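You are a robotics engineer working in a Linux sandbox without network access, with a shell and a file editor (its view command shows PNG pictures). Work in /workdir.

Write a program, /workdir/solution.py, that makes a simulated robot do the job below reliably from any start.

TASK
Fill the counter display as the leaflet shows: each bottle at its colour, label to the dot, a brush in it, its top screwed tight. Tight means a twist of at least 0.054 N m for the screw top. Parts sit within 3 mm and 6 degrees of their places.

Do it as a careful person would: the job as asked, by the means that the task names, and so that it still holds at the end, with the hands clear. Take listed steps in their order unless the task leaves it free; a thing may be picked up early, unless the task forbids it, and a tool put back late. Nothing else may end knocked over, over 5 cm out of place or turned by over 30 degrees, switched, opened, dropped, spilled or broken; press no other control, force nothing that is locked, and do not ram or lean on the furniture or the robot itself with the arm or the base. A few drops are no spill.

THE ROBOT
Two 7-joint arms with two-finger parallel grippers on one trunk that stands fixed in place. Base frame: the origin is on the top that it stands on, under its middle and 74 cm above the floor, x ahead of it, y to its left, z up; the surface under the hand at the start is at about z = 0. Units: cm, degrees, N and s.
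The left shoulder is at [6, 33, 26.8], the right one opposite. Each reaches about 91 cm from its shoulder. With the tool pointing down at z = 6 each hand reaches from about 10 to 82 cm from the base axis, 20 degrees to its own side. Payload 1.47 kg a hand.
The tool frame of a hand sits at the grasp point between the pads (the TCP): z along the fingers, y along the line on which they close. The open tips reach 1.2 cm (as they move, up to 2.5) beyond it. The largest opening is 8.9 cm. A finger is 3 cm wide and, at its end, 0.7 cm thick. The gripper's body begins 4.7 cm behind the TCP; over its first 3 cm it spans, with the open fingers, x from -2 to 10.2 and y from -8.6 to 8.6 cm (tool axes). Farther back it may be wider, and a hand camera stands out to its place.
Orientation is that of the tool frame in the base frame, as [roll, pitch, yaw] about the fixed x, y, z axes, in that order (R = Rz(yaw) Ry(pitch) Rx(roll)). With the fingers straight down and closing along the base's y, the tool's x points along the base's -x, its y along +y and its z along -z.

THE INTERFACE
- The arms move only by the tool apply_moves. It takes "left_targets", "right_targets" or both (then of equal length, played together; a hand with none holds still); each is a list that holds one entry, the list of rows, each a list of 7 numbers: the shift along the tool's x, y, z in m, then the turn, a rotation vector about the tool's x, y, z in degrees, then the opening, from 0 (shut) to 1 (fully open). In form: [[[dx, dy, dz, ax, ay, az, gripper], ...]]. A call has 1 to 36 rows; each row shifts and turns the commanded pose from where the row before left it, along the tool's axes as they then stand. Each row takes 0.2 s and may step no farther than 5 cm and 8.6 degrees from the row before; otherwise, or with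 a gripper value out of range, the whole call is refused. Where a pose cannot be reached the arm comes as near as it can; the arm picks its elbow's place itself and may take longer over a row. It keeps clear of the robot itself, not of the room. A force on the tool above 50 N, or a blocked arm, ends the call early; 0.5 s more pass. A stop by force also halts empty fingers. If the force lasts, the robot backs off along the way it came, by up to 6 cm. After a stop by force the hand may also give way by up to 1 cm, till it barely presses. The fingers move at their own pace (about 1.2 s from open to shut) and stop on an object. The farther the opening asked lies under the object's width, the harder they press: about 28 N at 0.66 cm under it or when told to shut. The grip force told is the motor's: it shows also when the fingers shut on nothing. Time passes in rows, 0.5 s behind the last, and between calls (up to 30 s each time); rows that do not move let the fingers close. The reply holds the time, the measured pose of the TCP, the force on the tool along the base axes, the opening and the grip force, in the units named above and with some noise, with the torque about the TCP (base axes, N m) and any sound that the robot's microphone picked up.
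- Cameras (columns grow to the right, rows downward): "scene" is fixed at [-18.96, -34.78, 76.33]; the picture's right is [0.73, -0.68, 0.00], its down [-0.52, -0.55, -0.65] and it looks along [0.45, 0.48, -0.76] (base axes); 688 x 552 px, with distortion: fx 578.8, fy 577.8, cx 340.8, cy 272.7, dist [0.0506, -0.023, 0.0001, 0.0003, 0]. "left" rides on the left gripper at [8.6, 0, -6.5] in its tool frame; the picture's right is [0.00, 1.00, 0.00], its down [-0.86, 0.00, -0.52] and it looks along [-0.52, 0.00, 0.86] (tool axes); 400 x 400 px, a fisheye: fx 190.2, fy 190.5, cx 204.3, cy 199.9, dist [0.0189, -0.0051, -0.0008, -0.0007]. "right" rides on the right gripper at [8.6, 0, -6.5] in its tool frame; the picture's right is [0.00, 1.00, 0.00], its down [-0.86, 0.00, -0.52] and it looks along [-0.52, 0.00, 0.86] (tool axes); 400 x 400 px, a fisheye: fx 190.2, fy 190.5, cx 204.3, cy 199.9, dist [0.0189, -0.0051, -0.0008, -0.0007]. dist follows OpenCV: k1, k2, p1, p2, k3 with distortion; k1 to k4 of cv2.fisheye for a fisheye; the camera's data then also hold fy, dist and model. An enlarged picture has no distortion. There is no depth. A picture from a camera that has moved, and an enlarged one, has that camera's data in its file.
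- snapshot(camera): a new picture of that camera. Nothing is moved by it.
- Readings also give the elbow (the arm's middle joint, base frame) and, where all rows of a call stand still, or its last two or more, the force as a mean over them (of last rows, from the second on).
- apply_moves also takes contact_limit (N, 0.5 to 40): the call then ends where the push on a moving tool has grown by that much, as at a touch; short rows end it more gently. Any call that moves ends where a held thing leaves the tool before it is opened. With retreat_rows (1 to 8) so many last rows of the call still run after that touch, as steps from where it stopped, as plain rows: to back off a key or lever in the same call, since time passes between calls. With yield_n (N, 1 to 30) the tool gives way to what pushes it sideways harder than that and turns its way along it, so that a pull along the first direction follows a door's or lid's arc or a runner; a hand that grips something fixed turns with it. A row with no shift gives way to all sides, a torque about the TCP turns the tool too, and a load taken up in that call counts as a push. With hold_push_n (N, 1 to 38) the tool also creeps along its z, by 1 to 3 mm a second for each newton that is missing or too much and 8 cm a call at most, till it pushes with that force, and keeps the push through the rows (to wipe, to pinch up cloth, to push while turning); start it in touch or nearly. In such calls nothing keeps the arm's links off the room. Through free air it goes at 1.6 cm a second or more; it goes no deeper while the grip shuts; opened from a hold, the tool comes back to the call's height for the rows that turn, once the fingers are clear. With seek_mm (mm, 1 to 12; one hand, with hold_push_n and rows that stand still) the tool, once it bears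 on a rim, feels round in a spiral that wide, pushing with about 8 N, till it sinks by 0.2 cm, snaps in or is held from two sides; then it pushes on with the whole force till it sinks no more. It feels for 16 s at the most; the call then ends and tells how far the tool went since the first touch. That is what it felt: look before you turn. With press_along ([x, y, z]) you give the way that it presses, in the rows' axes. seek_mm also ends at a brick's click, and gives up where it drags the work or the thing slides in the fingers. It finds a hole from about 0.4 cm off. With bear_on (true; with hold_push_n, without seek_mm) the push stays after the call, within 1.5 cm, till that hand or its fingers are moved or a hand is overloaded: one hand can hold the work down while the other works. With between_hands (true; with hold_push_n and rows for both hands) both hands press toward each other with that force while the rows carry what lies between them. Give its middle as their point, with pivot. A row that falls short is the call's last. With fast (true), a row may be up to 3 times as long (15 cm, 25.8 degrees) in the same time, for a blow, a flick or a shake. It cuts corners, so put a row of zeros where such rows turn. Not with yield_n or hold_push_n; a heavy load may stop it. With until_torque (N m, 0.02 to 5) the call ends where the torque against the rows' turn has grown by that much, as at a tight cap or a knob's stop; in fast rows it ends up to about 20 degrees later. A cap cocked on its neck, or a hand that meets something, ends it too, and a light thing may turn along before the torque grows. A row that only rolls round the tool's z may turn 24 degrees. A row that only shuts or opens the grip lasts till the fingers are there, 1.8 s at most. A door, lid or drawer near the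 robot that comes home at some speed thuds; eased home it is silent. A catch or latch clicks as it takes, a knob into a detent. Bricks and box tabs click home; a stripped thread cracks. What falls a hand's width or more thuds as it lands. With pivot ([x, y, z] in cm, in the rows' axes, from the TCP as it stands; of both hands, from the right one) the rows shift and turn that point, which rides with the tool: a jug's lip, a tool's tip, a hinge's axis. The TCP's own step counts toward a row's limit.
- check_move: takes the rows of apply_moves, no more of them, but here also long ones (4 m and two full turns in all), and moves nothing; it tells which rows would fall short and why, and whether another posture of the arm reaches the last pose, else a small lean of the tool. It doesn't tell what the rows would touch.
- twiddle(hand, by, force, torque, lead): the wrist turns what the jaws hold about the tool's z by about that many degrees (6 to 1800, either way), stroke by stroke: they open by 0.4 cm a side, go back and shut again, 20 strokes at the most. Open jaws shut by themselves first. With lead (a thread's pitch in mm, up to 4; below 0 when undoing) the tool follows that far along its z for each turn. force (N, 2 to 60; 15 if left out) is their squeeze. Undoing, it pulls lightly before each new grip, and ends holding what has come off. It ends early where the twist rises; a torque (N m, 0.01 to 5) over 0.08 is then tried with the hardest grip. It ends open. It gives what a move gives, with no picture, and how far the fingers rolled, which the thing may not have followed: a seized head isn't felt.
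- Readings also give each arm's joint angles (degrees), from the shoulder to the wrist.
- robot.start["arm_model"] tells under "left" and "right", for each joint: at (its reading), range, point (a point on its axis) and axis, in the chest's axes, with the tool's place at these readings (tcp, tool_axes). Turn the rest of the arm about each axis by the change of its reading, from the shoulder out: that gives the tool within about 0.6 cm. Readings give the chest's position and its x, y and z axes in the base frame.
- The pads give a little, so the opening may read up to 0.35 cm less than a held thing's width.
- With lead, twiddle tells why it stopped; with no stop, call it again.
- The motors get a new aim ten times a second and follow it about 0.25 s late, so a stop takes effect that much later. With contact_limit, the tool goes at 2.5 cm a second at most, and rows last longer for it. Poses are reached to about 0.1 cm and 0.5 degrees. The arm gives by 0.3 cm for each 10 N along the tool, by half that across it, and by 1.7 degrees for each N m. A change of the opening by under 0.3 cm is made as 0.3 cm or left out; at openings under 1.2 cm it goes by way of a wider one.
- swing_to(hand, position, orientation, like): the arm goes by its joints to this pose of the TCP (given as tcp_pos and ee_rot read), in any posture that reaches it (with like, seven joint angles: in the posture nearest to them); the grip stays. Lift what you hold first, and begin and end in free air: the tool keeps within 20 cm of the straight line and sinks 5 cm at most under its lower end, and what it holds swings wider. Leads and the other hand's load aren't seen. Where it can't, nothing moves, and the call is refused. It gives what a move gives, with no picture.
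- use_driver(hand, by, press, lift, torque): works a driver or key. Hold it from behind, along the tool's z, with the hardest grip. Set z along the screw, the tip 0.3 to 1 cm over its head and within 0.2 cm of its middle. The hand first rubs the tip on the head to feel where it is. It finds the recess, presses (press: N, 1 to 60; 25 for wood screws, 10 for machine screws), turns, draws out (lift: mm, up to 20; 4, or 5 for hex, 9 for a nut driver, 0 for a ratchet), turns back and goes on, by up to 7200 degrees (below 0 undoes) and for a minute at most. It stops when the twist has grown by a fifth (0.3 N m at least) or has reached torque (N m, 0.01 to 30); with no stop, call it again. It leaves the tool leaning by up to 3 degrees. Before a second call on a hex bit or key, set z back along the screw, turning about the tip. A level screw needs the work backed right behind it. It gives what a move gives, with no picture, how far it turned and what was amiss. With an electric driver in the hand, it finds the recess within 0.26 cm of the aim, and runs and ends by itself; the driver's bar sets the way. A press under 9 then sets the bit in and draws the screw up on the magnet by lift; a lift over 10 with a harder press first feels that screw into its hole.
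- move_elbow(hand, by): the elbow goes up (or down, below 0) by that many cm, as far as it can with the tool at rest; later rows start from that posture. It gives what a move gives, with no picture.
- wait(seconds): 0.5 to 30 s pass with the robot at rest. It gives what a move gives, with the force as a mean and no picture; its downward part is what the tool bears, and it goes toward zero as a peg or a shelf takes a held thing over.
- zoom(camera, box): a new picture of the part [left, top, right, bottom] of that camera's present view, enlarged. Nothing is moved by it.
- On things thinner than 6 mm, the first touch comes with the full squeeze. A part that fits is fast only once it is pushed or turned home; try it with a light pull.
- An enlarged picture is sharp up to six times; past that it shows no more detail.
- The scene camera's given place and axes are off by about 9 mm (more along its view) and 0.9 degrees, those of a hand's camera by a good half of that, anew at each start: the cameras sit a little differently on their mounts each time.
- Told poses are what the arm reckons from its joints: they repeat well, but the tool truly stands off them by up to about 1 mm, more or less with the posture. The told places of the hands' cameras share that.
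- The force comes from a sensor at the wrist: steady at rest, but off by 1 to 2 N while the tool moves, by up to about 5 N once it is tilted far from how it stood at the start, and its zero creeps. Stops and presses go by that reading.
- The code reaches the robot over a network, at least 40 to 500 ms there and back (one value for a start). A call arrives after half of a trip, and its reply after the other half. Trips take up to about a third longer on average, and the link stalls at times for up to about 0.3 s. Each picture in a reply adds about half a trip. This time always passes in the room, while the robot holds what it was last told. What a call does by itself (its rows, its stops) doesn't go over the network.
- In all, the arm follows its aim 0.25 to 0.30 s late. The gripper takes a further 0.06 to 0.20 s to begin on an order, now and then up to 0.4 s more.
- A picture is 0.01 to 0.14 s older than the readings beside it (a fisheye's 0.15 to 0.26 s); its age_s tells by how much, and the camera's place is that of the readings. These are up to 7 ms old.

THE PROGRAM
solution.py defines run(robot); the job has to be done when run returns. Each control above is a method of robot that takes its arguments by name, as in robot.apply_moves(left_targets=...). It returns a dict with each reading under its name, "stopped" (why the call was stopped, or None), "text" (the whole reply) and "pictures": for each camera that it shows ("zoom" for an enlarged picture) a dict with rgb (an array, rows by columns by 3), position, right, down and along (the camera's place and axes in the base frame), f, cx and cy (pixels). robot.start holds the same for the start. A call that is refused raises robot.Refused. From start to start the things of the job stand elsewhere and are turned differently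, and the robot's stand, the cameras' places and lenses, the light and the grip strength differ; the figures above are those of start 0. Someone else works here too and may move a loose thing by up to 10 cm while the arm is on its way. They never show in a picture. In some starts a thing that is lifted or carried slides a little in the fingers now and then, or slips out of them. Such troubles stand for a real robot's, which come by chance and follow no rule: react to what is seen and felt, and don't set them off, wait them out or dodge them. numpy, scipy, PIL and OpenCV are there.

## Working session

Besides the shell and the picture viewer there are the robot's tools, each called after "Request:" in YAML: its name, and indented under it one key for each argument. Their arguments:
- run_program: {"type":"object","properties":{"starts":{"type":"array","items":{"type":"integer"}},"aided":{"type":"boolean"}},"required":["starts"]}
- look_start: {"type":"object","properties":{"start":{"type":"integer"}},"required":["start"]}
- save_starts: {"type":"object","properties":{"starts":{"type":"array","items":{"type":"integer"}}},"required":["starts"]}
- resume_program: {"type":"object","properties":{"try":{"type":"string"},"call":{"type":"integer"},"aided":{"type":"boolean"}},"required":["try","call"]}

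Start 0 reads:
time: 0.0
left_tcp_pos: [9.76, 72.87, 29.87]
left_ee_rot: [179.9, -0.1, 180.0]
left_wrist_force: [0.0, 0.0, 0.0]
left_ft_torque: [0.0, 0.0, 0.0]
left_gripper_width: 8.88
left_finger_force: 0.1
left_joint angles: [-83.2, -15.3, -1.1, 121.1, -0.4, 74.1, 95.8]
left_elbow: [5.6, 30.41, 56.51]
right_tcp_pos: [46.16, -3.21, 33.11]
right_ee_rot: [179.9, -0.1, -179.9]
right_wrist_force: [0.0, 0.0, 0.0]
right_ft_torque: [0.0, 0.0, 0.0]
right_gripper_width: 8.88
right_finger_force: 0.0
right_joint angles: [24.2, 4.3, 12.9, 95.1, -0.9, 80.8, -142.8]
right_elbow: [12.2, -28.91, 55.59]
chest position: [0.0, 0.0, 26.79]
chest axes: [[1.0, 0.0004, 0.0], [-0.0004, 1.0, 0.0], [0.0, 0.0, 1.0]]
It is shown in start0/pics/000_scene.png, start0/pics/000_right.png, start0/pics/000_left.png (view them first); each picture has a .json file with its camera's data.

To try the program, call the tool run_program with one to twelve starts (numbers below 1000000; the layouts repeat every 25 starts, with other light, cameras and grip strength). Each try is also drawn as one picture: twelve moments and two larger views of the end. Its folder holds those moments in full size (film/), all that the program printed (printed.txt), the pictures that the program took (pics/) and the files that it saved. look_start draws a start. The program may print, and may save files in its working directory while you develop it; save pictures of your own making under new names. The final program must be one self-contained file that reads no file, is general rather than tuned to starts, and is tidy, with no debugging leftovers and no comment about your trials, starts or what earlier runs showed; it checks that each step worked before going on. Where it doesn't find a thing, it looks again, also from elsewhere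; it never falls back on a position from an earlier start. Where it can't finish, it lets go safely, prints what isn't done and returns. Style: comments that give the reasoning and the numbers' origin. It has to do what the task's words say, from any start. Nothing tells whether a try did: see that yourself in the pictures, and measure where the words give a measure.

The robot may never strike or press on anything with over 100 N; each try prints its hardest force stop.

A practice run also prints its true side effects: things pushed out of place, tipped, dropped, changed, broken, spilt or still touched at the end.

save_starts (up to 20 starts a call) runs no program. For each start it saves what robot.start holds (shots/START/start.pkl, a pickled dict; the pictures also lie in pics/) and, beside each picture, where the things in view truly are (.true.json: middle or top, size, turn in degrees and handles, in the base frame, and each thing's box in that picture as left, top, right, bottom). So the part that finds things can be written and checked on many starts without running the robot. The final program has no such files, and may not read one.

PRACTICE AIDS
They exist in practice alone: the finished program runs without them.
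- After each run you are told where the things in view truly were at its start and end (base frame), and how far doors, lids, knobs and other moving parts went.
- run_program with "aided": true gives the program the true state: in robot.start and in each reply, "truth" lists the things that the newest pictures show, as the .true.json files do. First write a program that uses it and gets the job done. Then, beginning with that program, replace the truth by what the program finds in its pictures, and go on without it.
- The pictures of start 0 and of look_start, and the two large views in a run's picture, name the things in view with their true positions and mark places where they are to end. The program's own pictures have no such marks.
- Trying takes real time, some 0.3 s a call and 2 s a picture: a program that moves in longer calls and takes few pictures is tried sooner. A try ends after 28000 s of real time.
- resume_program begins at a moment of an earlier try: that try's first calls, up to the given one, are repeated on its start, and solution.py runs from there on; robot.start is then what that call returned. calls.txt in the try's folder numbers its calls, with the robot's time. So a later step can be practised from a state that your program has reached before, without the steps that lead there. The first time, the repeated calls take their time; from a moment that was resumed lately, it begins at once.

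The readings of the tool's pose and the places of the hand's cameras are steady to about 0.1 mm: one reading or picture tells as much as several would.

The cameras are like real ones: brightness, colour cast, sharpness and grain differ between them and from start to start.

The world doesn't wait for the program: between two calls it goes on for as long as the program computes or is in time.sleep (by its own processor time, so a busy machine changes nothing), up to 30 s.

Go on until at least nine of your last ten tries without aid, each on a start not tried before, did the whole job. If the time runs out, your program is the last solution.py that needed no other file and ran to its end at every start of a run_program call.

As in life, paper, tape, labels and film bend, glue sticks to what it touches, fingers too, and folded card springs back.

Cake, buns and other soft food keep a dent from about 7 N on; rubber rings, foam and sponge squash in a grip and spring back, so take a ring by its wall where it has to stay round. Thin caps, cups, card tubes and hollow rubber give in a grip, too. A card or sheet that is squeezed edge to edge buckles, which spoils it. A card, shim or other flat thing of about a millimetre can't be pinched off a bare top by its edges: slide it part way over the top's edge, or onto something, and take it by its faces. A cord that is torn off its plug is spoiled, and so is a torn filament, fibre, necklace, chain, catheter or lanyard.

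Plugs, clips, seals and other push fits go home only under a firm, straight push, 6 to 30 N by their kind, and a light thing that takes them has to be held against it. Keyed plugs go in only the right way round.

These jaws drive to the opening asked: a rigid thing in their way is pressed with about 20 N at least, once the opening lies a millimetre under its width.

```bash
cd /workdir; ls -laR . | head -50; nproc; free -g; python3 -c "import cv2, numpy, scipy; print(cv2.__version__, numpy.__version__, scipy.__version__)"; cat start0/pics/*.json
```

```text
.:
total 16
drwxr-xr-x  4 agent agent 4096 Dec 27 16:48 .
drwxr-xr-x 22 root  root  4096 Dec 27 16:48 ..
drwxr-xr-x  2 agent agent 4096 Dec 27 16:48 pics
drwxr-xr-x  3 agent agent 4096 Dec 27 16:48 start0

./pics:
total 8
drwxr-xr-x 2 agent agent 4096 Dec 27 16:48 .
drwxr-xr-x 4 agent agent 4096 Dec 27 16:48 ..

./start0:
total 12
drwxr-xr-x 3 agent agent 4096 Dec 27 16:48 .
drwxr-xr-x 4 agent agent 4096 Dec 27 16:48 ..
drwxr-xr-x 2 agent agent 4096 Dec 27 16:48 pics

./start0/pics:
total 992
drwxr-xr-x 2 agent agent   4096 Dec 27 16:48 .
drwxr-xr-x 3 agent agent   4096 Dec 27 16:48 ..
-rw-r--r-- 1 agent agent    268 Jan  1  1970 000_left.json
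-rw-r--r-- 1 agent agent 232280 Jan  1  1970 000_left.png
-rw-r--r-- 1 agent agent    271 Jan  1  1970 000_right.json
-rw-r--r-- 1 agent agent 219909 Jan  1  1970 000_right.png
-rw-r--r-- 1 agent agent    274 Jan  1  1970 000_scene.json
-rw-r--r-- 1 agent agent 537123 Jan  1  1970 000_scene.png
2
               total        used        free      shared  buff/cache   available
Mem:               3           0           3           0           0           3
Swap:              0           0           0
4.12.0 2.3.5 1.16.1
{"position": [1.09, 72.78, 36.3], "right": [0.0001, 1.0, 0.0019], "down": [0.8568, -0.0011, 0.5156], "along": [0.5156, 0.0016, -0.8568], "f": 190.2, "cx": 204.3, "cy": 199.9, "fy": 190.5, "dist": [0.0189, -0.0051, -0.0008, -0.0007], "model": "fisheye", "age_s": 0.188}{"position": [37.68, -3.24, 39.57], "right": [-0.0003, 1.0, 0.0015], "down": [0.8569, -0.0006, 0.5154], "along": [0.5154, 0.0014, -0.8569], "f": 190.2, "cx": 204.3, "cy": 199.9, "fy": 190.5, "dist": [0.0189, -0.0051, -0.0008, -0.0007], "model": "fisheye", "age_s": 0.199}{"position": [-18.96, -34.78, 76.33], "right": [0.7297, -0.6838, 0.0], "down": [-0.5181, -0.5528, -0.6527], "along": [0.4463, 0.4762, -0.7576], "f": 578.8, "cx": 340.8, "cy": 272.7, "fy": 577.8, "dist": [0.0506, -0.023, 0.0001, 0.0003, 0], "model": "radial", "age_s": 0.107}
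```

View /workdir/start0/pics/000_scene.png

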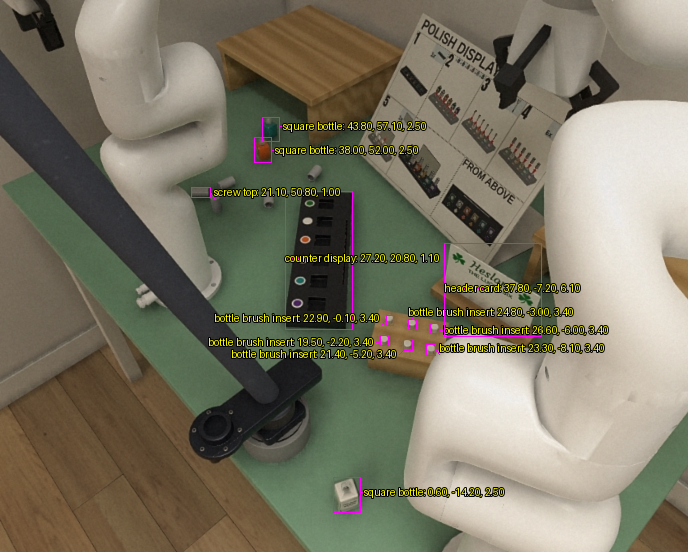

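View /workdir/start0/pics/000_right.png

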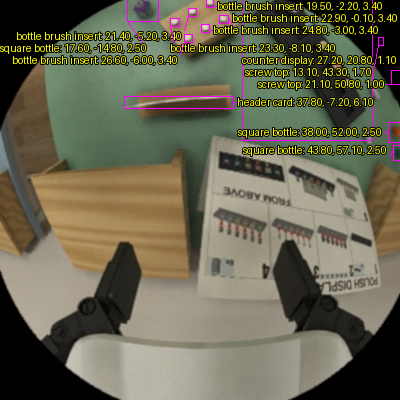

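View /workdir/start0/pics/000_left.png

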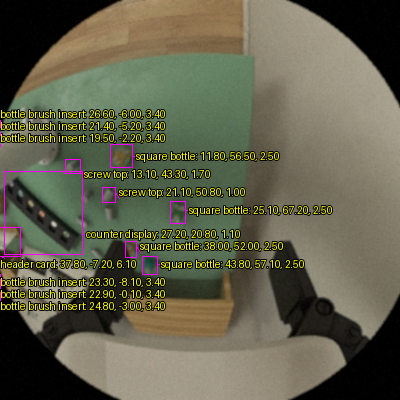

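Request:
save_starts:
  starts: [0,1,2,3,4,5,6,7,8,9,10,11]

```text
shots/0: start.pkl, pics/000_scene.true.json, pics/000_right.true.json, pics/000_left.true.json
shots/1: start.pkl, pics/000_scene.true.json, pics/000_right.true.json, pics/000_left.true.json
shots/2: start.pkl, pics/000_scene.true.json, pics/000_right.true.json, pics/000_left.true.json
shots/3: start.pkl, pics/000_scene.true.json, pics/000_right.true.json, pics/000_left.true.json
shots/4: start.pkl, pics/000_scene.true.json, pics/000_right.true.json, pics/000_left.true.json
shots/5: start.pkl, pics/000_scene.true.json, pics/000_right.true.json, pics/000_left.true.json
shots/6: start.pkl, pics/000_scene.true.json, pics/000_right.true.json, pics/000_left.true.json
shots/7: start.pkl, pics/000_scene.true.json, pics/000_right.true.json, pics/000_left.true.json
shots/8: start.pkl, pics/000_scene.true.json, pics/000_right.true.json, pics/000_left.true.json
shots/9: start.pkl, pics/000_scene.true.json, pics/000_right.true.json, pics/000_left.true.json
shots/10: start.pkl, pics/000_scene.true.json, pics/000_right.true.json, pics/000_left.true.json
shots/11: start.pkl, pics/000_scene.true.json, pics/000_right.true.json, pics/000_left.true.json
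```

Request:
look_start:
  start: 1

```text
time: 0.0
left_tcp_pos: [46.1, -3.87, 22.1]
left_ee_rot: [-180.0, 0.0, 180.0]
left_wrist_force: [0.0, 0.0, 0.0]
left_ft_torque: [0.0, 0.0, 0.0]
left_gripper_width: 8.89
left_finger_force: 0.1
left_joint angles: [34.9, 14.8, 8.6, 99.7, -2.4, 65.7, -135.8]
left_elbow: [15.8, 25.21, 53.8]
right_tcp_pos: [6.86, -73.04, 32.03]
right_ee_rot: [180.0, 0.0, -180.0]
right_wrist_force: [0.0, 0.0, 0.0]
right_ft_torque: [0.0, 0.0, 0.0]
right_gripper_width: 8.89
right_finger_force: 0.2
right_joint angles: [-85.6, -15.3, -2.7, 117.7, -0.8, 77.6, 91.9]
right_elbow: [5.49, -30.31, 56.39]
chest position: [0.02, 0.01, 26.8]
chest axes: [[1.0, 0.0, 0.0], [0.0, 1.0, 0.0], [0.0, 0.0, 1.0]]
head pan, tilt: [-14.9, 66.1]
pictures: runs/002_start1/pics/000_scene.png, runs/002_start1/pics/000_right.png, runs/002_start1/pics/000_left.png
```

```bash
cd /workdir; ls -R shots/0 runs; python3 -c "
import json
for c in ['scene','right','left']:
    d=json.load(open(f'shots/0/pics/000_{c}.true.json'))
    print(c)
    for t in (d if isinstance(d,list) else [d]): print(t)
import pickle
s=pickle.load(open('shots/0/start.pkl','rb'))
for k,v in s.items():
    if k!='pictures': print(k,':',v)
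for k,v in s['pictures'].items(): print(k,{a:(b if a!='rgb' else b.shape) for a,b in v.items()})
"
```

```text
runs:
002_start1

runs/002_start1:
pics

runs/002_start1/pics:
000_left.json
000_left.png
000_right.json
000_right.png
000_scene.json
000_scene.png

shots/0:
pics
start.pkl

shots/0/pics:
000_left.json
000_left.png
000_left.true.json
000_right.json
000_right.png
000_right.true.json
000_scene.json
000_scene.png
000_scene.true.json
scene
{'time_s': 0.0, 'things': [{'name': 'counter display', 'centre': [27.2, 20.8, 1.1], 'size': [32.0, 10.0, 2.2], 'yaw': -135.0, 'tilt': 0, 'foot_top_z': [0.0, 2.2], 'box': [285, 191, 352, 329]}, {'name': 'square bottle', 'centre': [25.1, 67.2, 2.5], 'size': [2.8, 2.8, 4.9], 'yaw': -108.0, 'tilt': 0, 'foot_top_z': [0.0, 4.9]}, {'name': 'bottle brush insert', 'centre': [19.5, -2.2, 3.4], 'size': [1.2, 1.2, 5.2], 'yaw': -57.0, 'tilt': 0, 'foot_top_z': [0.8, 6.0], 'box': [380, 335, 388, 345]}, {'name': 'square bottle', 'centre': [0.6, -14.2, 2.5], 'size': [2.8, 2.8, 4.9], 'yaw': -24.0, 'tilt': 0, 'foot_top_z': [0.0, 4.9], 'box': [333, 477, 360, 512]}, {'name': 'bottle brush insert', 'centre': [21.4, -5.2, 3.4], 'size': [1.2, 1.2, 5.2], 'yaw': -57.0, 'tilt': 0, 'foot_top_z': [0.8, 6.0], 'box': [403, 339, 412, 350]}, {'name': 'square bottle', 'centre': [38.0, 52.0, 2.5], 'size': [2.8, 2.8, 4.9], 'yaw': -110.0, 'tilt': 0, 'foot_top_z': [0.0, 4.9], 'box': [254, 137, 271, 162]}, {'name': 'bottle brush insert', 'centre': [23.3, -8.1, 3.4], 'size': [1.2, 1.2, 5.2], 'yaw': -57.0, 'tilt': 0, 'foot_top_z': [0.8, 6.0], 'box': [426, 344, 435, 355]}, {'name': 'square bottle', 'centre': [11.8, 56.5, 2.5], 'size': [2.8, 2.8, 4.9], 'yaw': -119.0, 'tilt': 0, 'foot_top_z': [0.0, 4.9]}, {'name': 'bottle brush insert', 'centre': [22.9, -0.1, 3.4], 'size':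 [1.2, 1.2, 5.2], 'yaw': -57.0, 'tilt': 0, 'foot_top_z': [0.8, 6.0], 'box': [386, 315, 393, 325]}, {'name': 'square bottle', 'centre': [43.8, 57.1, 2.5], 'size': [2.8, 2.8, 4.9], 'yaw': 94.0, 'tilt': 0, 'foot_top_z': [0.0, 4.9], 'box': [262, 117, 279, 141]}, {'name': 'bottle brush insert', 'centre': [24.8, -3.0, 3.4], 'size': [1.2, 1.2, 5.2], 'yaw': -57.0, 'tilt': 0, 'foot_top_z': [0.8, 6.0], 'box': [408, 319, 416, 329]}, {'name': 'square bottle', 'centre': [17.6, -14.8, 2.5], 'size': [2.8, 2.8, 4.9], 'yaw': -111.0, 'tilt': 0, 'foot_top_z': [0.0, 4.9]}, {'name': 'bottle brush insert', 'centre': [26.6, -6.0, 3.4], 'size': [1.2, 1.2, 5.2], 'yaw': -57.0, 'tilt': 0, 'foot_top_z': [0.8, 6.0], 'box': [430, 323, 439, 333]}, {'name': 'header card', 'centre': [37.8, -7.2, 6.1], 'size': [16.0, 0.2, 11.0], 'yaw': -87.0, 'tilt': 1, 'foot_top_z': [0.6, 11.6], 'box': [444, 243, 541, 336]}, {'name': 'screw top', 'centre': [13.1, 43.3, 1.7], 'size': [1.9, 1.9, 3.4], 'yaw': -76.0, 'tilt': 0, 'foot_top_z': [0.0, 3.4]}, {'name': 'screw top', 'centre': [21.1, 50.8, 1.0], 'size': [1.9, 1.9, 3.4], 'yaw': 136.0, 'tilt': 90, 'foot_top_z': [0.0, 1.9], 'box': [191, 187, 210, 197]}]}
right
{'time_s': 0.0, 'things': [{'name': 'counter display', 'centre': [27.2, 20.8, 1.1], 'size': [32.0, 10.0, 2.2], 'yaw': -135.0, 'tilt': 0, 'foot_top_z': [0.0, 2.2], 'box': [242, -16, 372, 140]}, {'name': 'square bottle', 'centre': [25.1, 67.2, 2.5], 'size': [2.8, 2.8, 4.9], 'yaw': -108.0, 'tilt': 0, 'foot_top_z': [0.0, 4.9]}, {'name': 'bottle brush insert', 'centre': [19.5, -2.2, 3.4], 'size': [1.2, 1.2, 5.2], 'yaw': -57.0, 'tilt': 0, 'foot_top_z': [0.8, 6.0], 'box': [206, -1, 213, 7]}, {'name': 'square bottle', 'centre': [0.6, -14.2, 2.5], 'size': [2.8, 2.8, 4.9], 'yaw': -24.0, 'tilt': 0, 'foot_top_z': [0.0, 4.9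]}, {'name': 'bottle brush insert', 'centre': [21.4, -5.2, 3.4], 'size': [1.2, 1.2, 5.2], 'yaw': -57.0, 'tilt': 0, 'foot_top_z': [0.8, 6.0], 'box': [188, 8, 196, 16]}, {'name': 'square bottle', 'centre': [38.0, 52.0, 2.5], 'size': [2.8, 2.8, 4.9], 'yaw': -110.0, 'tilt': 0, 'foot_top_z': [0.0, 4.9], 'box': [388, 122, 406, 142]}, {'name': 'bottle brush insert', 'centre': [23.3, -8.1, 3.4], 'size': [1.2, 1.2, 5.2], 'yaw': -57.0, 'tilt': 0, 'foot_top_z': [0.8, 6.0], 'box': [170, 18, 179, 26]}, {'name': 'square bottle', 'centre': [11.8, 56.5, 2.5], 'size': [2.8, 2.8, 4.9], 'yaw': -119.0, 'tilt': 0, 'foot_top_z': [0.0, 4.9]}, {'name': 'bottle brush insert', 'centre': [22.9, -0.1, 3.4], 'size': [1.2, 1.2, 5.2], 'yaw': -57.0, 'tilt': 0, 'foot_top_z': [0.8, 6.0], 'box': [219, 15, 228, 23]}, {'name': 'square bottle', 'centre': [43.8, 57.1, 2.5], 'size': [2.8, 2.8, 4.9], 'yaw': 94.0, 'tilt': 0, 'foot_top_z': [0.0, 4.9], 'box': [393, 145, 409, 160]}, {'name': 'bottle brush insert', 'centre': [24.8, -3.0, 3.4], 'size': [1.2, 1.2, 5.2], 'yaw': -57.0, 'tilt': 0, 'foot_top_z': [0.8, 6.0], 'box': [201, 24, 209, 32]}, {'name': 'square bottle', 'centre': [17.6, -14.8, 2.5], 'size': [2.8, 2.8, 4.9], 'yaw': -111.0, 'tilt': 0, 'foot_top_z': [0.0, 4.9], 'box': [127, -5, 158, 21]}, {'name': 'bottle brush insert', 'centre': [26.6, -6.0, 3.4], 'size': [1.2, 1.2, 5.2], 'yaw': -57.0, 'tilt': 0, 'foot_top_z': [0.8, 6.0], 'box': [184, 34, 192, 42]}, {'name': 'header card', 'centre': [37.8, -7.2, 6.1], 'size': [16.0, 0.2, 11.0], 'yaw': -87.0, 'tilt': 1, 'foot_top_z': [0.6, 11.6], 'box': [124, 96, 233, 108]}, {'name': 'screw top', 'centre': [13.1, 43.3, 1.7], 'size': [1.9, 1.9, 3.4], 'yaw': -76.0, 'tilt': 0, 'foot_top_z': [0.0, 3.4], 'box': [378, 37, 383, 45]}, {'name': 'screw top', 'centre': [21.1, 50.8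, 1.0], 'size': [1.9, 1.9, 3.4], 'yaw': 136.0, 'tilt': 90, 'foot_top_z': [0.0, 1.9], 'box': [391, 70, 401, 84]}]}
left
{'time_s': 0.0, 'things': [{'name': 'counter display', 'centre': [27.2, 20.8, 1.1], 'size': [32.0, 10.0, 2.2], 'yaw': -135.0, 'tilt': 0, 'foot_top_z': [0.0, 2.2], 'box': [4, 171, 82, 254]}, {'name': 'square bottle', 'centre': [25.1, 67.2, 2.5], 'size': [2.8, 2.8, 4.9], 'yaw': -108.0, 'tilt': 0, 'foot_top_z': [0.0, 4.9], 'box': [170, 201, 185, 223]}, {'name': 'bottle brush insert', 'centre': [19.5, -2.2, 3.4], 'size': [1.2, 1.2, 5.2], 'yaw': -57.0, 'tilt': 0, 'foot_top_z': [0.8, 6.0], 'box': [-14, 196, -10, 201]}, {'name': 'square bottle', 'centre': [0.6, -14.2, 2.5], 'size': [2.8, 2.8, 4.9], 'yaw': -24.0, 'tilt': 0, 'foot_top_z': [0.0, 4.9]}, {'name': 'bottle brush insert', 'centre': [21.4, -5.2, 3.4], 'size': [1.2, 1.2, 5.2], 'yaw': -57.0, 'tilt': 0, 'foot_top_z': [0.8, 6.0], 'box': [-14, 201, -11, 205]}, {'name': 'square bottle', 'centre': [38.0, 52.0, 2.5], 'size': [2.8, 2.8, 4.9], 'yaw': -110.0, 'tilt': 0, 'foot_top_z': [0.0, 4.9], 'box': [125, 241, 136, 257]}, {'name': 'bottle brush insert', 'centre': [23.3, -8.1, 3.4], 'size': [1.2, 1.2, 5.2], 'yaw': -57.0, 'tilt': 0, 'foot_top_z': [0.8, 6.0], 'box': [-14, 205, -12, 210]}, {'name': 'square bottle', 'centre': [11.8, 56.5, 2.5], 'size': [2.8, 2.8, 4.9], 'yaw': -119.0, 'tilt': 0, 'foot_top_z': [0.0, 4.9], 'box': [110, 144, 132, 167]}, {'name': 'bottle brush insert', 'centre': [22.9, -0.1, 3.4], 'size': [1.2, 1.2, 5.2], 'yaw': -57.0, 'tilt': 0, 'foot_top_z': [0.8, 6.0], 'box': [-8, 204, -4, 209]}, {'name': 'square bottle', 'centre': [43.8, 57.1, 2.5], 'size': [2.8, 2.8, 4.9], 'yaw': 94.0, 'tilt': 0, 'foot_top_z': [0.0, 4.9], 'box': [142, 256, 157, 274]}, {'name': 'bottle brush insert', 'centre': [24.8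, -3.0, 3.4], 'size': [1.2, 1.2, 5.2], 'yaw': -57.0, 'tilt': 0, 'foot_top_z': [0.8, 6.0], 'box': [-9, 208, -5, 213]}, {'name': 'square bottle', 'centre': [17.6, -14.8, 2.5], 'size': [2.8, 2.8, 4.9], 'yaw': -111.0, 'tilt': 0, 'foot_top_z': [0.0, 4.9]}, {'name': 'bottle brush insert', 'centre': [26.6, -6.0, 3.4], 'size': [1.2, 1.2, 5.2], 'yaw': -57.0, 'tilt': 0, 'foot_top_z': [0.8, 6.0], 'box': [-10, 213, -6, 217]}, {'name': 'header card', 'centre': [37.8, -7.2, 6.1], 'size': [16.0, 0.2, 11.0], 'yaw': -87.0, 'tilt': 1, 'foot_top_z': [0.6, 11.6], 'box': [-12, 227, 20, 256]}, {'name': 'screw top', 'centre': [13.1, 43.3, 1.7], 'size': [1.9, 1.9, 3.4], 'yaw': -76.0, 'tilt': 0, 'foot_top_z': [0.0, 3.4], 'box': [65, 159, 80, 173]}, {'name': 'screw top', 'centre': [21.1, 50.8, 1.0], 'size': [1.9, 1.9, 3.4], 'yaw': 136.0, 'tilt': 90, 'foot_top_z': [0.0, 1.9], 'box': [102, 187, 115, 202]}]}
stopped : None
text : time: 0.0
left_tcp_pos: [9.76, 72.87, 29.87]
left_ee_rot: [179.9, -0.1, 180.0]
left_wrist_force: [0.0, 0.0, 0.0]
left_ft_torque: [0.0, 0.0, 0.0]
left_gripper_width: 8.88
left_finger_force: 0.1
left_joint angles: [-83.2, -15.3, -1.1, 121.1, -0.4, 74.1, 95.8]
left_elbow: [5.6, 30.41, 56.51]
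right_tcp_pos: [46.16, -3.21, 33.11]
right_ee_rot: [179.9, -0.1, -179.9]
right_wrist_force: [0.0, 0.0, 0.0]
right_ft_torque: [0.0, 0.0, 0.0]
right_gripper_width: 8.88
right_finger_force: 0.0
right_joint angles: [24.2, 4.3, 12.9, 95.1, -0.9, 80.8, -142.8]
right_elbow: [12.2, -28.91, 55.59]
chest position: [0.0, 0.0, 26.79]
chest axes: [[1.0, 0.0004, 0.0], [-0.0004, 1.0, 0.0], [0.0, 0.0, 1.0]]
time : 0.0
left_tcp_pos : [9.76, 72.87, 29.87]
left_ee_rot : [179.9, -0.1, 180.0]
left_wrist_force : [0.0, 0.0, 0.0]
left_ft_torque : [0.0, 0.0, 0.0]
left_gripper_width : 8.88
left_finger_force : 0.1
left_joint angles : [-83.2, -15.3, -1.1, 121.1, -0.4, 74.1, 95.8]
left_elbow : [5.6, 30.41, 56.51]
right_tcp_pos : [46.16, -3.21, 33.11]
right_ee_rot : [179.9, -0.1, -179.9]
right_wrist_force : [0.0, 0.0, 0.0]
right_ft_torque : [0.0, 0.0, 0.0]
right_gripper_width : 8.88
right_finger_force : 0.0
right_joint angles : [24.2, 4.3, 12.9, 95.1, -0.9, 80.8, -142.8]
right_elbow : [12.2, -28.91, 55.59]
chest position : [0.0, 0.0, 26.79]
chest axes : [[1.0, 0.0004, 0.0], [-0.0004, 1.0, 0.0], [0.0, 0.0, 1.0]]
arm_model : {'left': {'at': [-83.23, -15.25, -1.14, 121.11, -0.42, 74.08, 95.8], 'range': [[-175.0, 175.0], [-116.0, 118.0], [-175.0, 175.0], [-3.0, 181.0], [-175.0, 175.0], [-95.0, 178.0], [-175.0, 175.0]], 'point': [[6.0, 33.0, 0.0], [6.0, 33.0, 0.0], [5.09, 25.34, 28.27], [5.58, 30.39, 29.65], [9.06, 65.28, 27.75], [9.06, 65.28, 27.75], [9.81, 72.85, 18.05]], 'axis': [[0.0, 0.0, -1.0], [-0.993, 0.1179, 0.0], [0.031, 0.2613, -0.9648], [-0.9951, 0.0988, -0.0052], [-0.0965, -0.9571, 0.2733], [-0.9949, 0.1009, 0.0019], [0.0018, -0.0011, 1.0]], 'slides': [False, False, False, False, False, False, False], 'tcp': [9.78, 72.87, 3.07], 'tool_axes': [[-1.0, -0.0002, 0.0018], [-0.0002, 1.0, 0.0011], [-0.0018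, 0.0011, -1.0]]}, 'right': {'at': [24.24, 4.27, 12.85, 95.05, -0.85, 80.83, -142.83], 'range': [[-175.0, 175.0], [-116.0, 118.0], [-175.0, 175.0], [-3.0, 181.0], [-175.0, 175.0], [-95.0, 178.0], [-175.0, 175.0]], 'point': [[6.0, -33.0, 0.0], [6.0, -33.0, 0.0], [7.99, -32.1, 29.22], [12.16, -28.94, 28.84], [40.15, -7.85, 31.01], [40.15, -7.85, 31.01], [46.19, -3.24, 21.3]], 'axis': [[0.0, 0.0, 1.0], [-0.4106, 0.9118, 0.0], [0.0679, 0.0306, 0.9972], [-0.6026, 0.7979, 0.0166], [0.7861, 0.597, -0.1601], [-0.6046, 0.7965, 0.0019], [-0.0018, 0.001, -1.0]], 'slides': [False, False, False, False, False, False, False], 'tcp': [46.16, -3.23, 6.32], 'tool_axes': [[-1.0, -0.0005, 0.0018], [-0.0005, 1.0, 0.001], [-0.0018, 0.001, -1.0]]}}
scene {'position': array([-18.96, -34.78,  76.33]), 'right': array([ 0.7297, -0.6838,  0.    ]), 'down': array([-0.5181, -0.5528, -0.6527]), 'along': array([ 0.4463,  0.4762, -0.7576]), 'f': 578.8, 'cx': 340.8, 'cy': 272.7, 'fy': 577.8, 'dist': array([ 0.0506, -0.023 ,  0.0001,  0.0003,  0.    ]), 'model': 'radial', 'age_s': 0.107, 'rgb': (552, 688, 3)}
right {'position': array([37.68, -3.24, 39.57]), 'right': array([-3.0e-04,  1.0e+00,  1.5e-03]), 'down': array([ 8.569e-01, -6.000e-04,  5.154e-01]), 'along': array([ 0.5154,  0.0014, -0.8569]), 'f': 190.2, 'cx': 204.3, 'cy': 199.9, 'fy': 190.5, 'dist': array([ 0.0189, -0.0051, -0.0008, -0.0007]), 'model': 'fisheye', 'age_s': 0.199, 'rgb': (400, 400, 3)}
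left {'position': array([ 1.09, 72.78, 36.3 ]), 'right': array([1.0e-04, 1.0e+00, 1.9e-03]), 'down': array([ 0.8568, -0.0011,  0.5156]), 'along': array([ 0.5156,  0.0016, -0.8568]), 'f': 190.2, 'cx': 204.3, 'cy': 199.9, 'fy': 190.5, 'dist': array([ 0.0189, -0.0051, -0.0008, -0.0007]), 'model': 'fisheye', 'age_s': 0.188, 'rgb': (400, 400, 3)}
```

View /workdir/runs/002_start1/pics/000_scene.png

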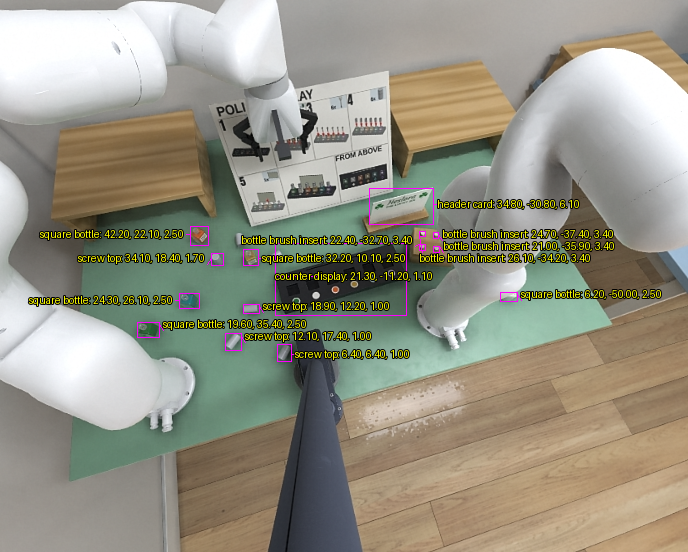

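Request:
save_starts:
  starts: [12,13,14,15,16,17,18,19,20,21,22,23,24]

```text
shots/12: start.pkl, pics/000_scene.true.json, pics/000_right.true.json, pics/000_left.true.json
shots/13: start.pkl, pics/000_scene.true.json, pics/000_right.true.json, pics/000_left.true.json
shots/14: start.pkl, pics/000_scene.true.json, pics/000_right.true.json, pics/000_left.true.json
shots/15: start.pkl, pics/000_scene.true.json, pics/000_right.true.json, pics/000_left.true.json
shots/16: start.pkl, pics/000_scene.true.json, pics/000_right.true.json, pics/000_left.true.json
shots/17: start.pkl, pics/000_scene.true.json, pics/000_right.true.json, pics/000_left.true.json
shots/18: start.pkl, pics/000_scene.true.json, pics/000_right.true.json, pics/000_left.true.json
shots/19: start.pkl, pics/000_scene.true.json, pics/000_right.true.json, pics/000_left.true.json
shots/20: start.pkl, pics/000_scene.true.json, pics/000_right.true.json, pics/000_left.true.json
shots/21: start.pkl, pics/000_scene.true.json, pics/000_right.true.json, pics/000_left.true.json
shots/22: start.pkl, pics/000_scene.true.json, pics/000_right.true.json, pics/000_left.true.json
shots/23: start.pkl, pics/000_scene.true.json, pics/000_right.true.json, pics/000_left.true.json
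shots/24: start.pkl, pics/000_scene.true.json, pics/000_right.true.json, pics/000_left.true.json
```

```bash
cd /workdir; mkdir -p view; python3 -c "
import pickle, cv2, numpy as np
for g in range(0,25,6):
    ims=[]
    for i in range(g,g+6):
        if i>24: ims.append(np.zeros((552,688,3),np.uint8)); continue
        s=pickle.load(open(f'shots/{i}/start.pkl','rb'))
        im=s['pictures']['scene']['rgb'][:,:,::-1].copy()
        print(i, im.shape, list(s['pictures']), np.round(s['pictures']['scene']['position']), s['left_tcp_pos'], s['right_tcp_pos'], s.get('head pan, tilt'))
        im=cv2.resize(im,(688,552))
        cv2.putText(im,str(i),(10,30),0,1,(0,0,255),2)
        ims.append(im)
    cv2.imwrite(f'view/m{g}.png',np.vstack([np.hstack(ims[:3]),np.hstack(ims[3:])]))
"
```

```text
0 (552, 688, 3) ['scene', 'right', 'left'] [-19. -35.  76.] [9.76, 72.87, 29.87] [46.16, -3.21, 33.11] None
1 (552, 688, 3) ['scene', 'right', 'left'] [-10.  -2.  77.] [46.1, -3.87, 22.1] [6.86, -73.04, 32.03] [-14.9, 66.1]
2 (552, 688, 3) ['scene', 'right', 'left'] [ -0. -68. 141.] [45.98, -5.35, 24.52] [6.9, -73.03, 35.09] None
3 (552, 688, 3) ['scene', 'right', 'left'] [  5. -42. 111.] [48.71, -4.64, 27.4] [6.83, -73.06, 31.51] None
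4 (552, 688, 3) ['scene', 'right', 'left'] [ -7.   6. 110.] [46.22, -2.11, 27.09] [42.03, -48.43, 30.67] None
5 (552, 688, 3) ['scene', 'right', 'left'] [ -4.  -0. 105.] [39.23, 24.51, 30.12] [46.13, -3.48, 25.39] None
6 (552, 688, 3) ['scene', 'right', 'left'] [-29.  26.  84.] [46.27, -1.57, 29.8] [39.84, -50.22, 32.36] None
7 (552, 688, 3) ['scene', 'right', 'left'] [-10. -33.  94.] [51.97, 9.41, 25.05] [41.45, -20.62, 30.05] None
8 (552, 688, 3) ['scene', 'right', 'left'] [ -7. -40.  97.] [43.85, 14.83, 28.5] [40.96, -21.6, 27.12] None
9 (552, 688, 3) ['scene', 'right', 'left'] [ -3. -34.  91.] [38.73, 25.36, 31.17] [37.98, -9.62, 34.11] None
10 (552, 688, 3) ['scene', 'right', 'left'] [-16. -18. 136.] [44.7, 12.13, 25.21] [40.18, -23.05, 30.4] None
11 (552, 688, 3) ['scene', 'right', 'left'] [-12. -40.  95.] [43.7, 15.25, 24.96] [43.06, -17.05, 28.43] None
12 (552, 688, 3) ['scene', 'right', 'left'] [ -57. -103.   87.] [45.82, -6.7, 25.11] [6.81, -73.05, 32.51] None
13 (552, 688, 3) ['scene', 'right', 'left'] [  1.  -8. 103.] [46.21, 2.36, 32.71] [54.96, -33.02, 21.61] None
14 (552, 688, 3) ['scene', 'right', 'left'] [  2.  26. 105.] [24.43, 68.55, 28.23] [45.9, -6.14, 26.93] None
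15 (552, 688, 3) ['scene', 'right', 'left'] [-114. -193.   67.] [39.04, -2.89, 32.53] [6.86, -73.04, 34.99] None
16 (552, 688, 3) ['scene', 'right', 'left'] [  0. -42. 113.] [46.26, -1.87, 29.48] [6.8, -73.08, 28.83] None
17 (552, 688, 3) ['scene', 'right', 'left'] [-11.   1. 101.] [43.97, 14.37, 25.43] [35.29, -16.97, 33.14] None
18 (552, 688, 3) ['scene', 'right', 'left'] [ -1.   1. 108.] [38.99, -3.56, 29.42] [40.44, -50.36, 27.02] None
19 (552, 688, 3) ['scene', 'right', 'left'] [-34. -40.  73.] [38.33, 7.89, 33.98] [41.17, -21.11, 28.52] None
20 (552, 688, 3) ['scene', 'right', 'left'] [ -1. -20. 107.] [40.97, 21.58, 29.93] [54.96, -32.99, 30.05] None
21 (552, 688, 3) ['scene', 'right', 'left'] [ -6. -12. 138.] [7.95, 73.01, 33.88] [45.86, 6.33, 26.96] None
22 (552, 688, 3) ['scene', 'right', 'left'] [ -6. -32.  89.] [22.72, 69.39, 32.76] [46.24, -2.29, 28.12] None
23 (552, 688, 3) ['scene', 'right', 'left'] [  4.  -5. 109.] [46.32, -0.53, 24.39] [33.94, -31.47, 34.58] None
24 (552, 688, 3) ['scene', 'right', 'left'] [  1. -25. 112.] [46.2, -2.5, 27.42] [6.87, -73.03, 25.2] None
```

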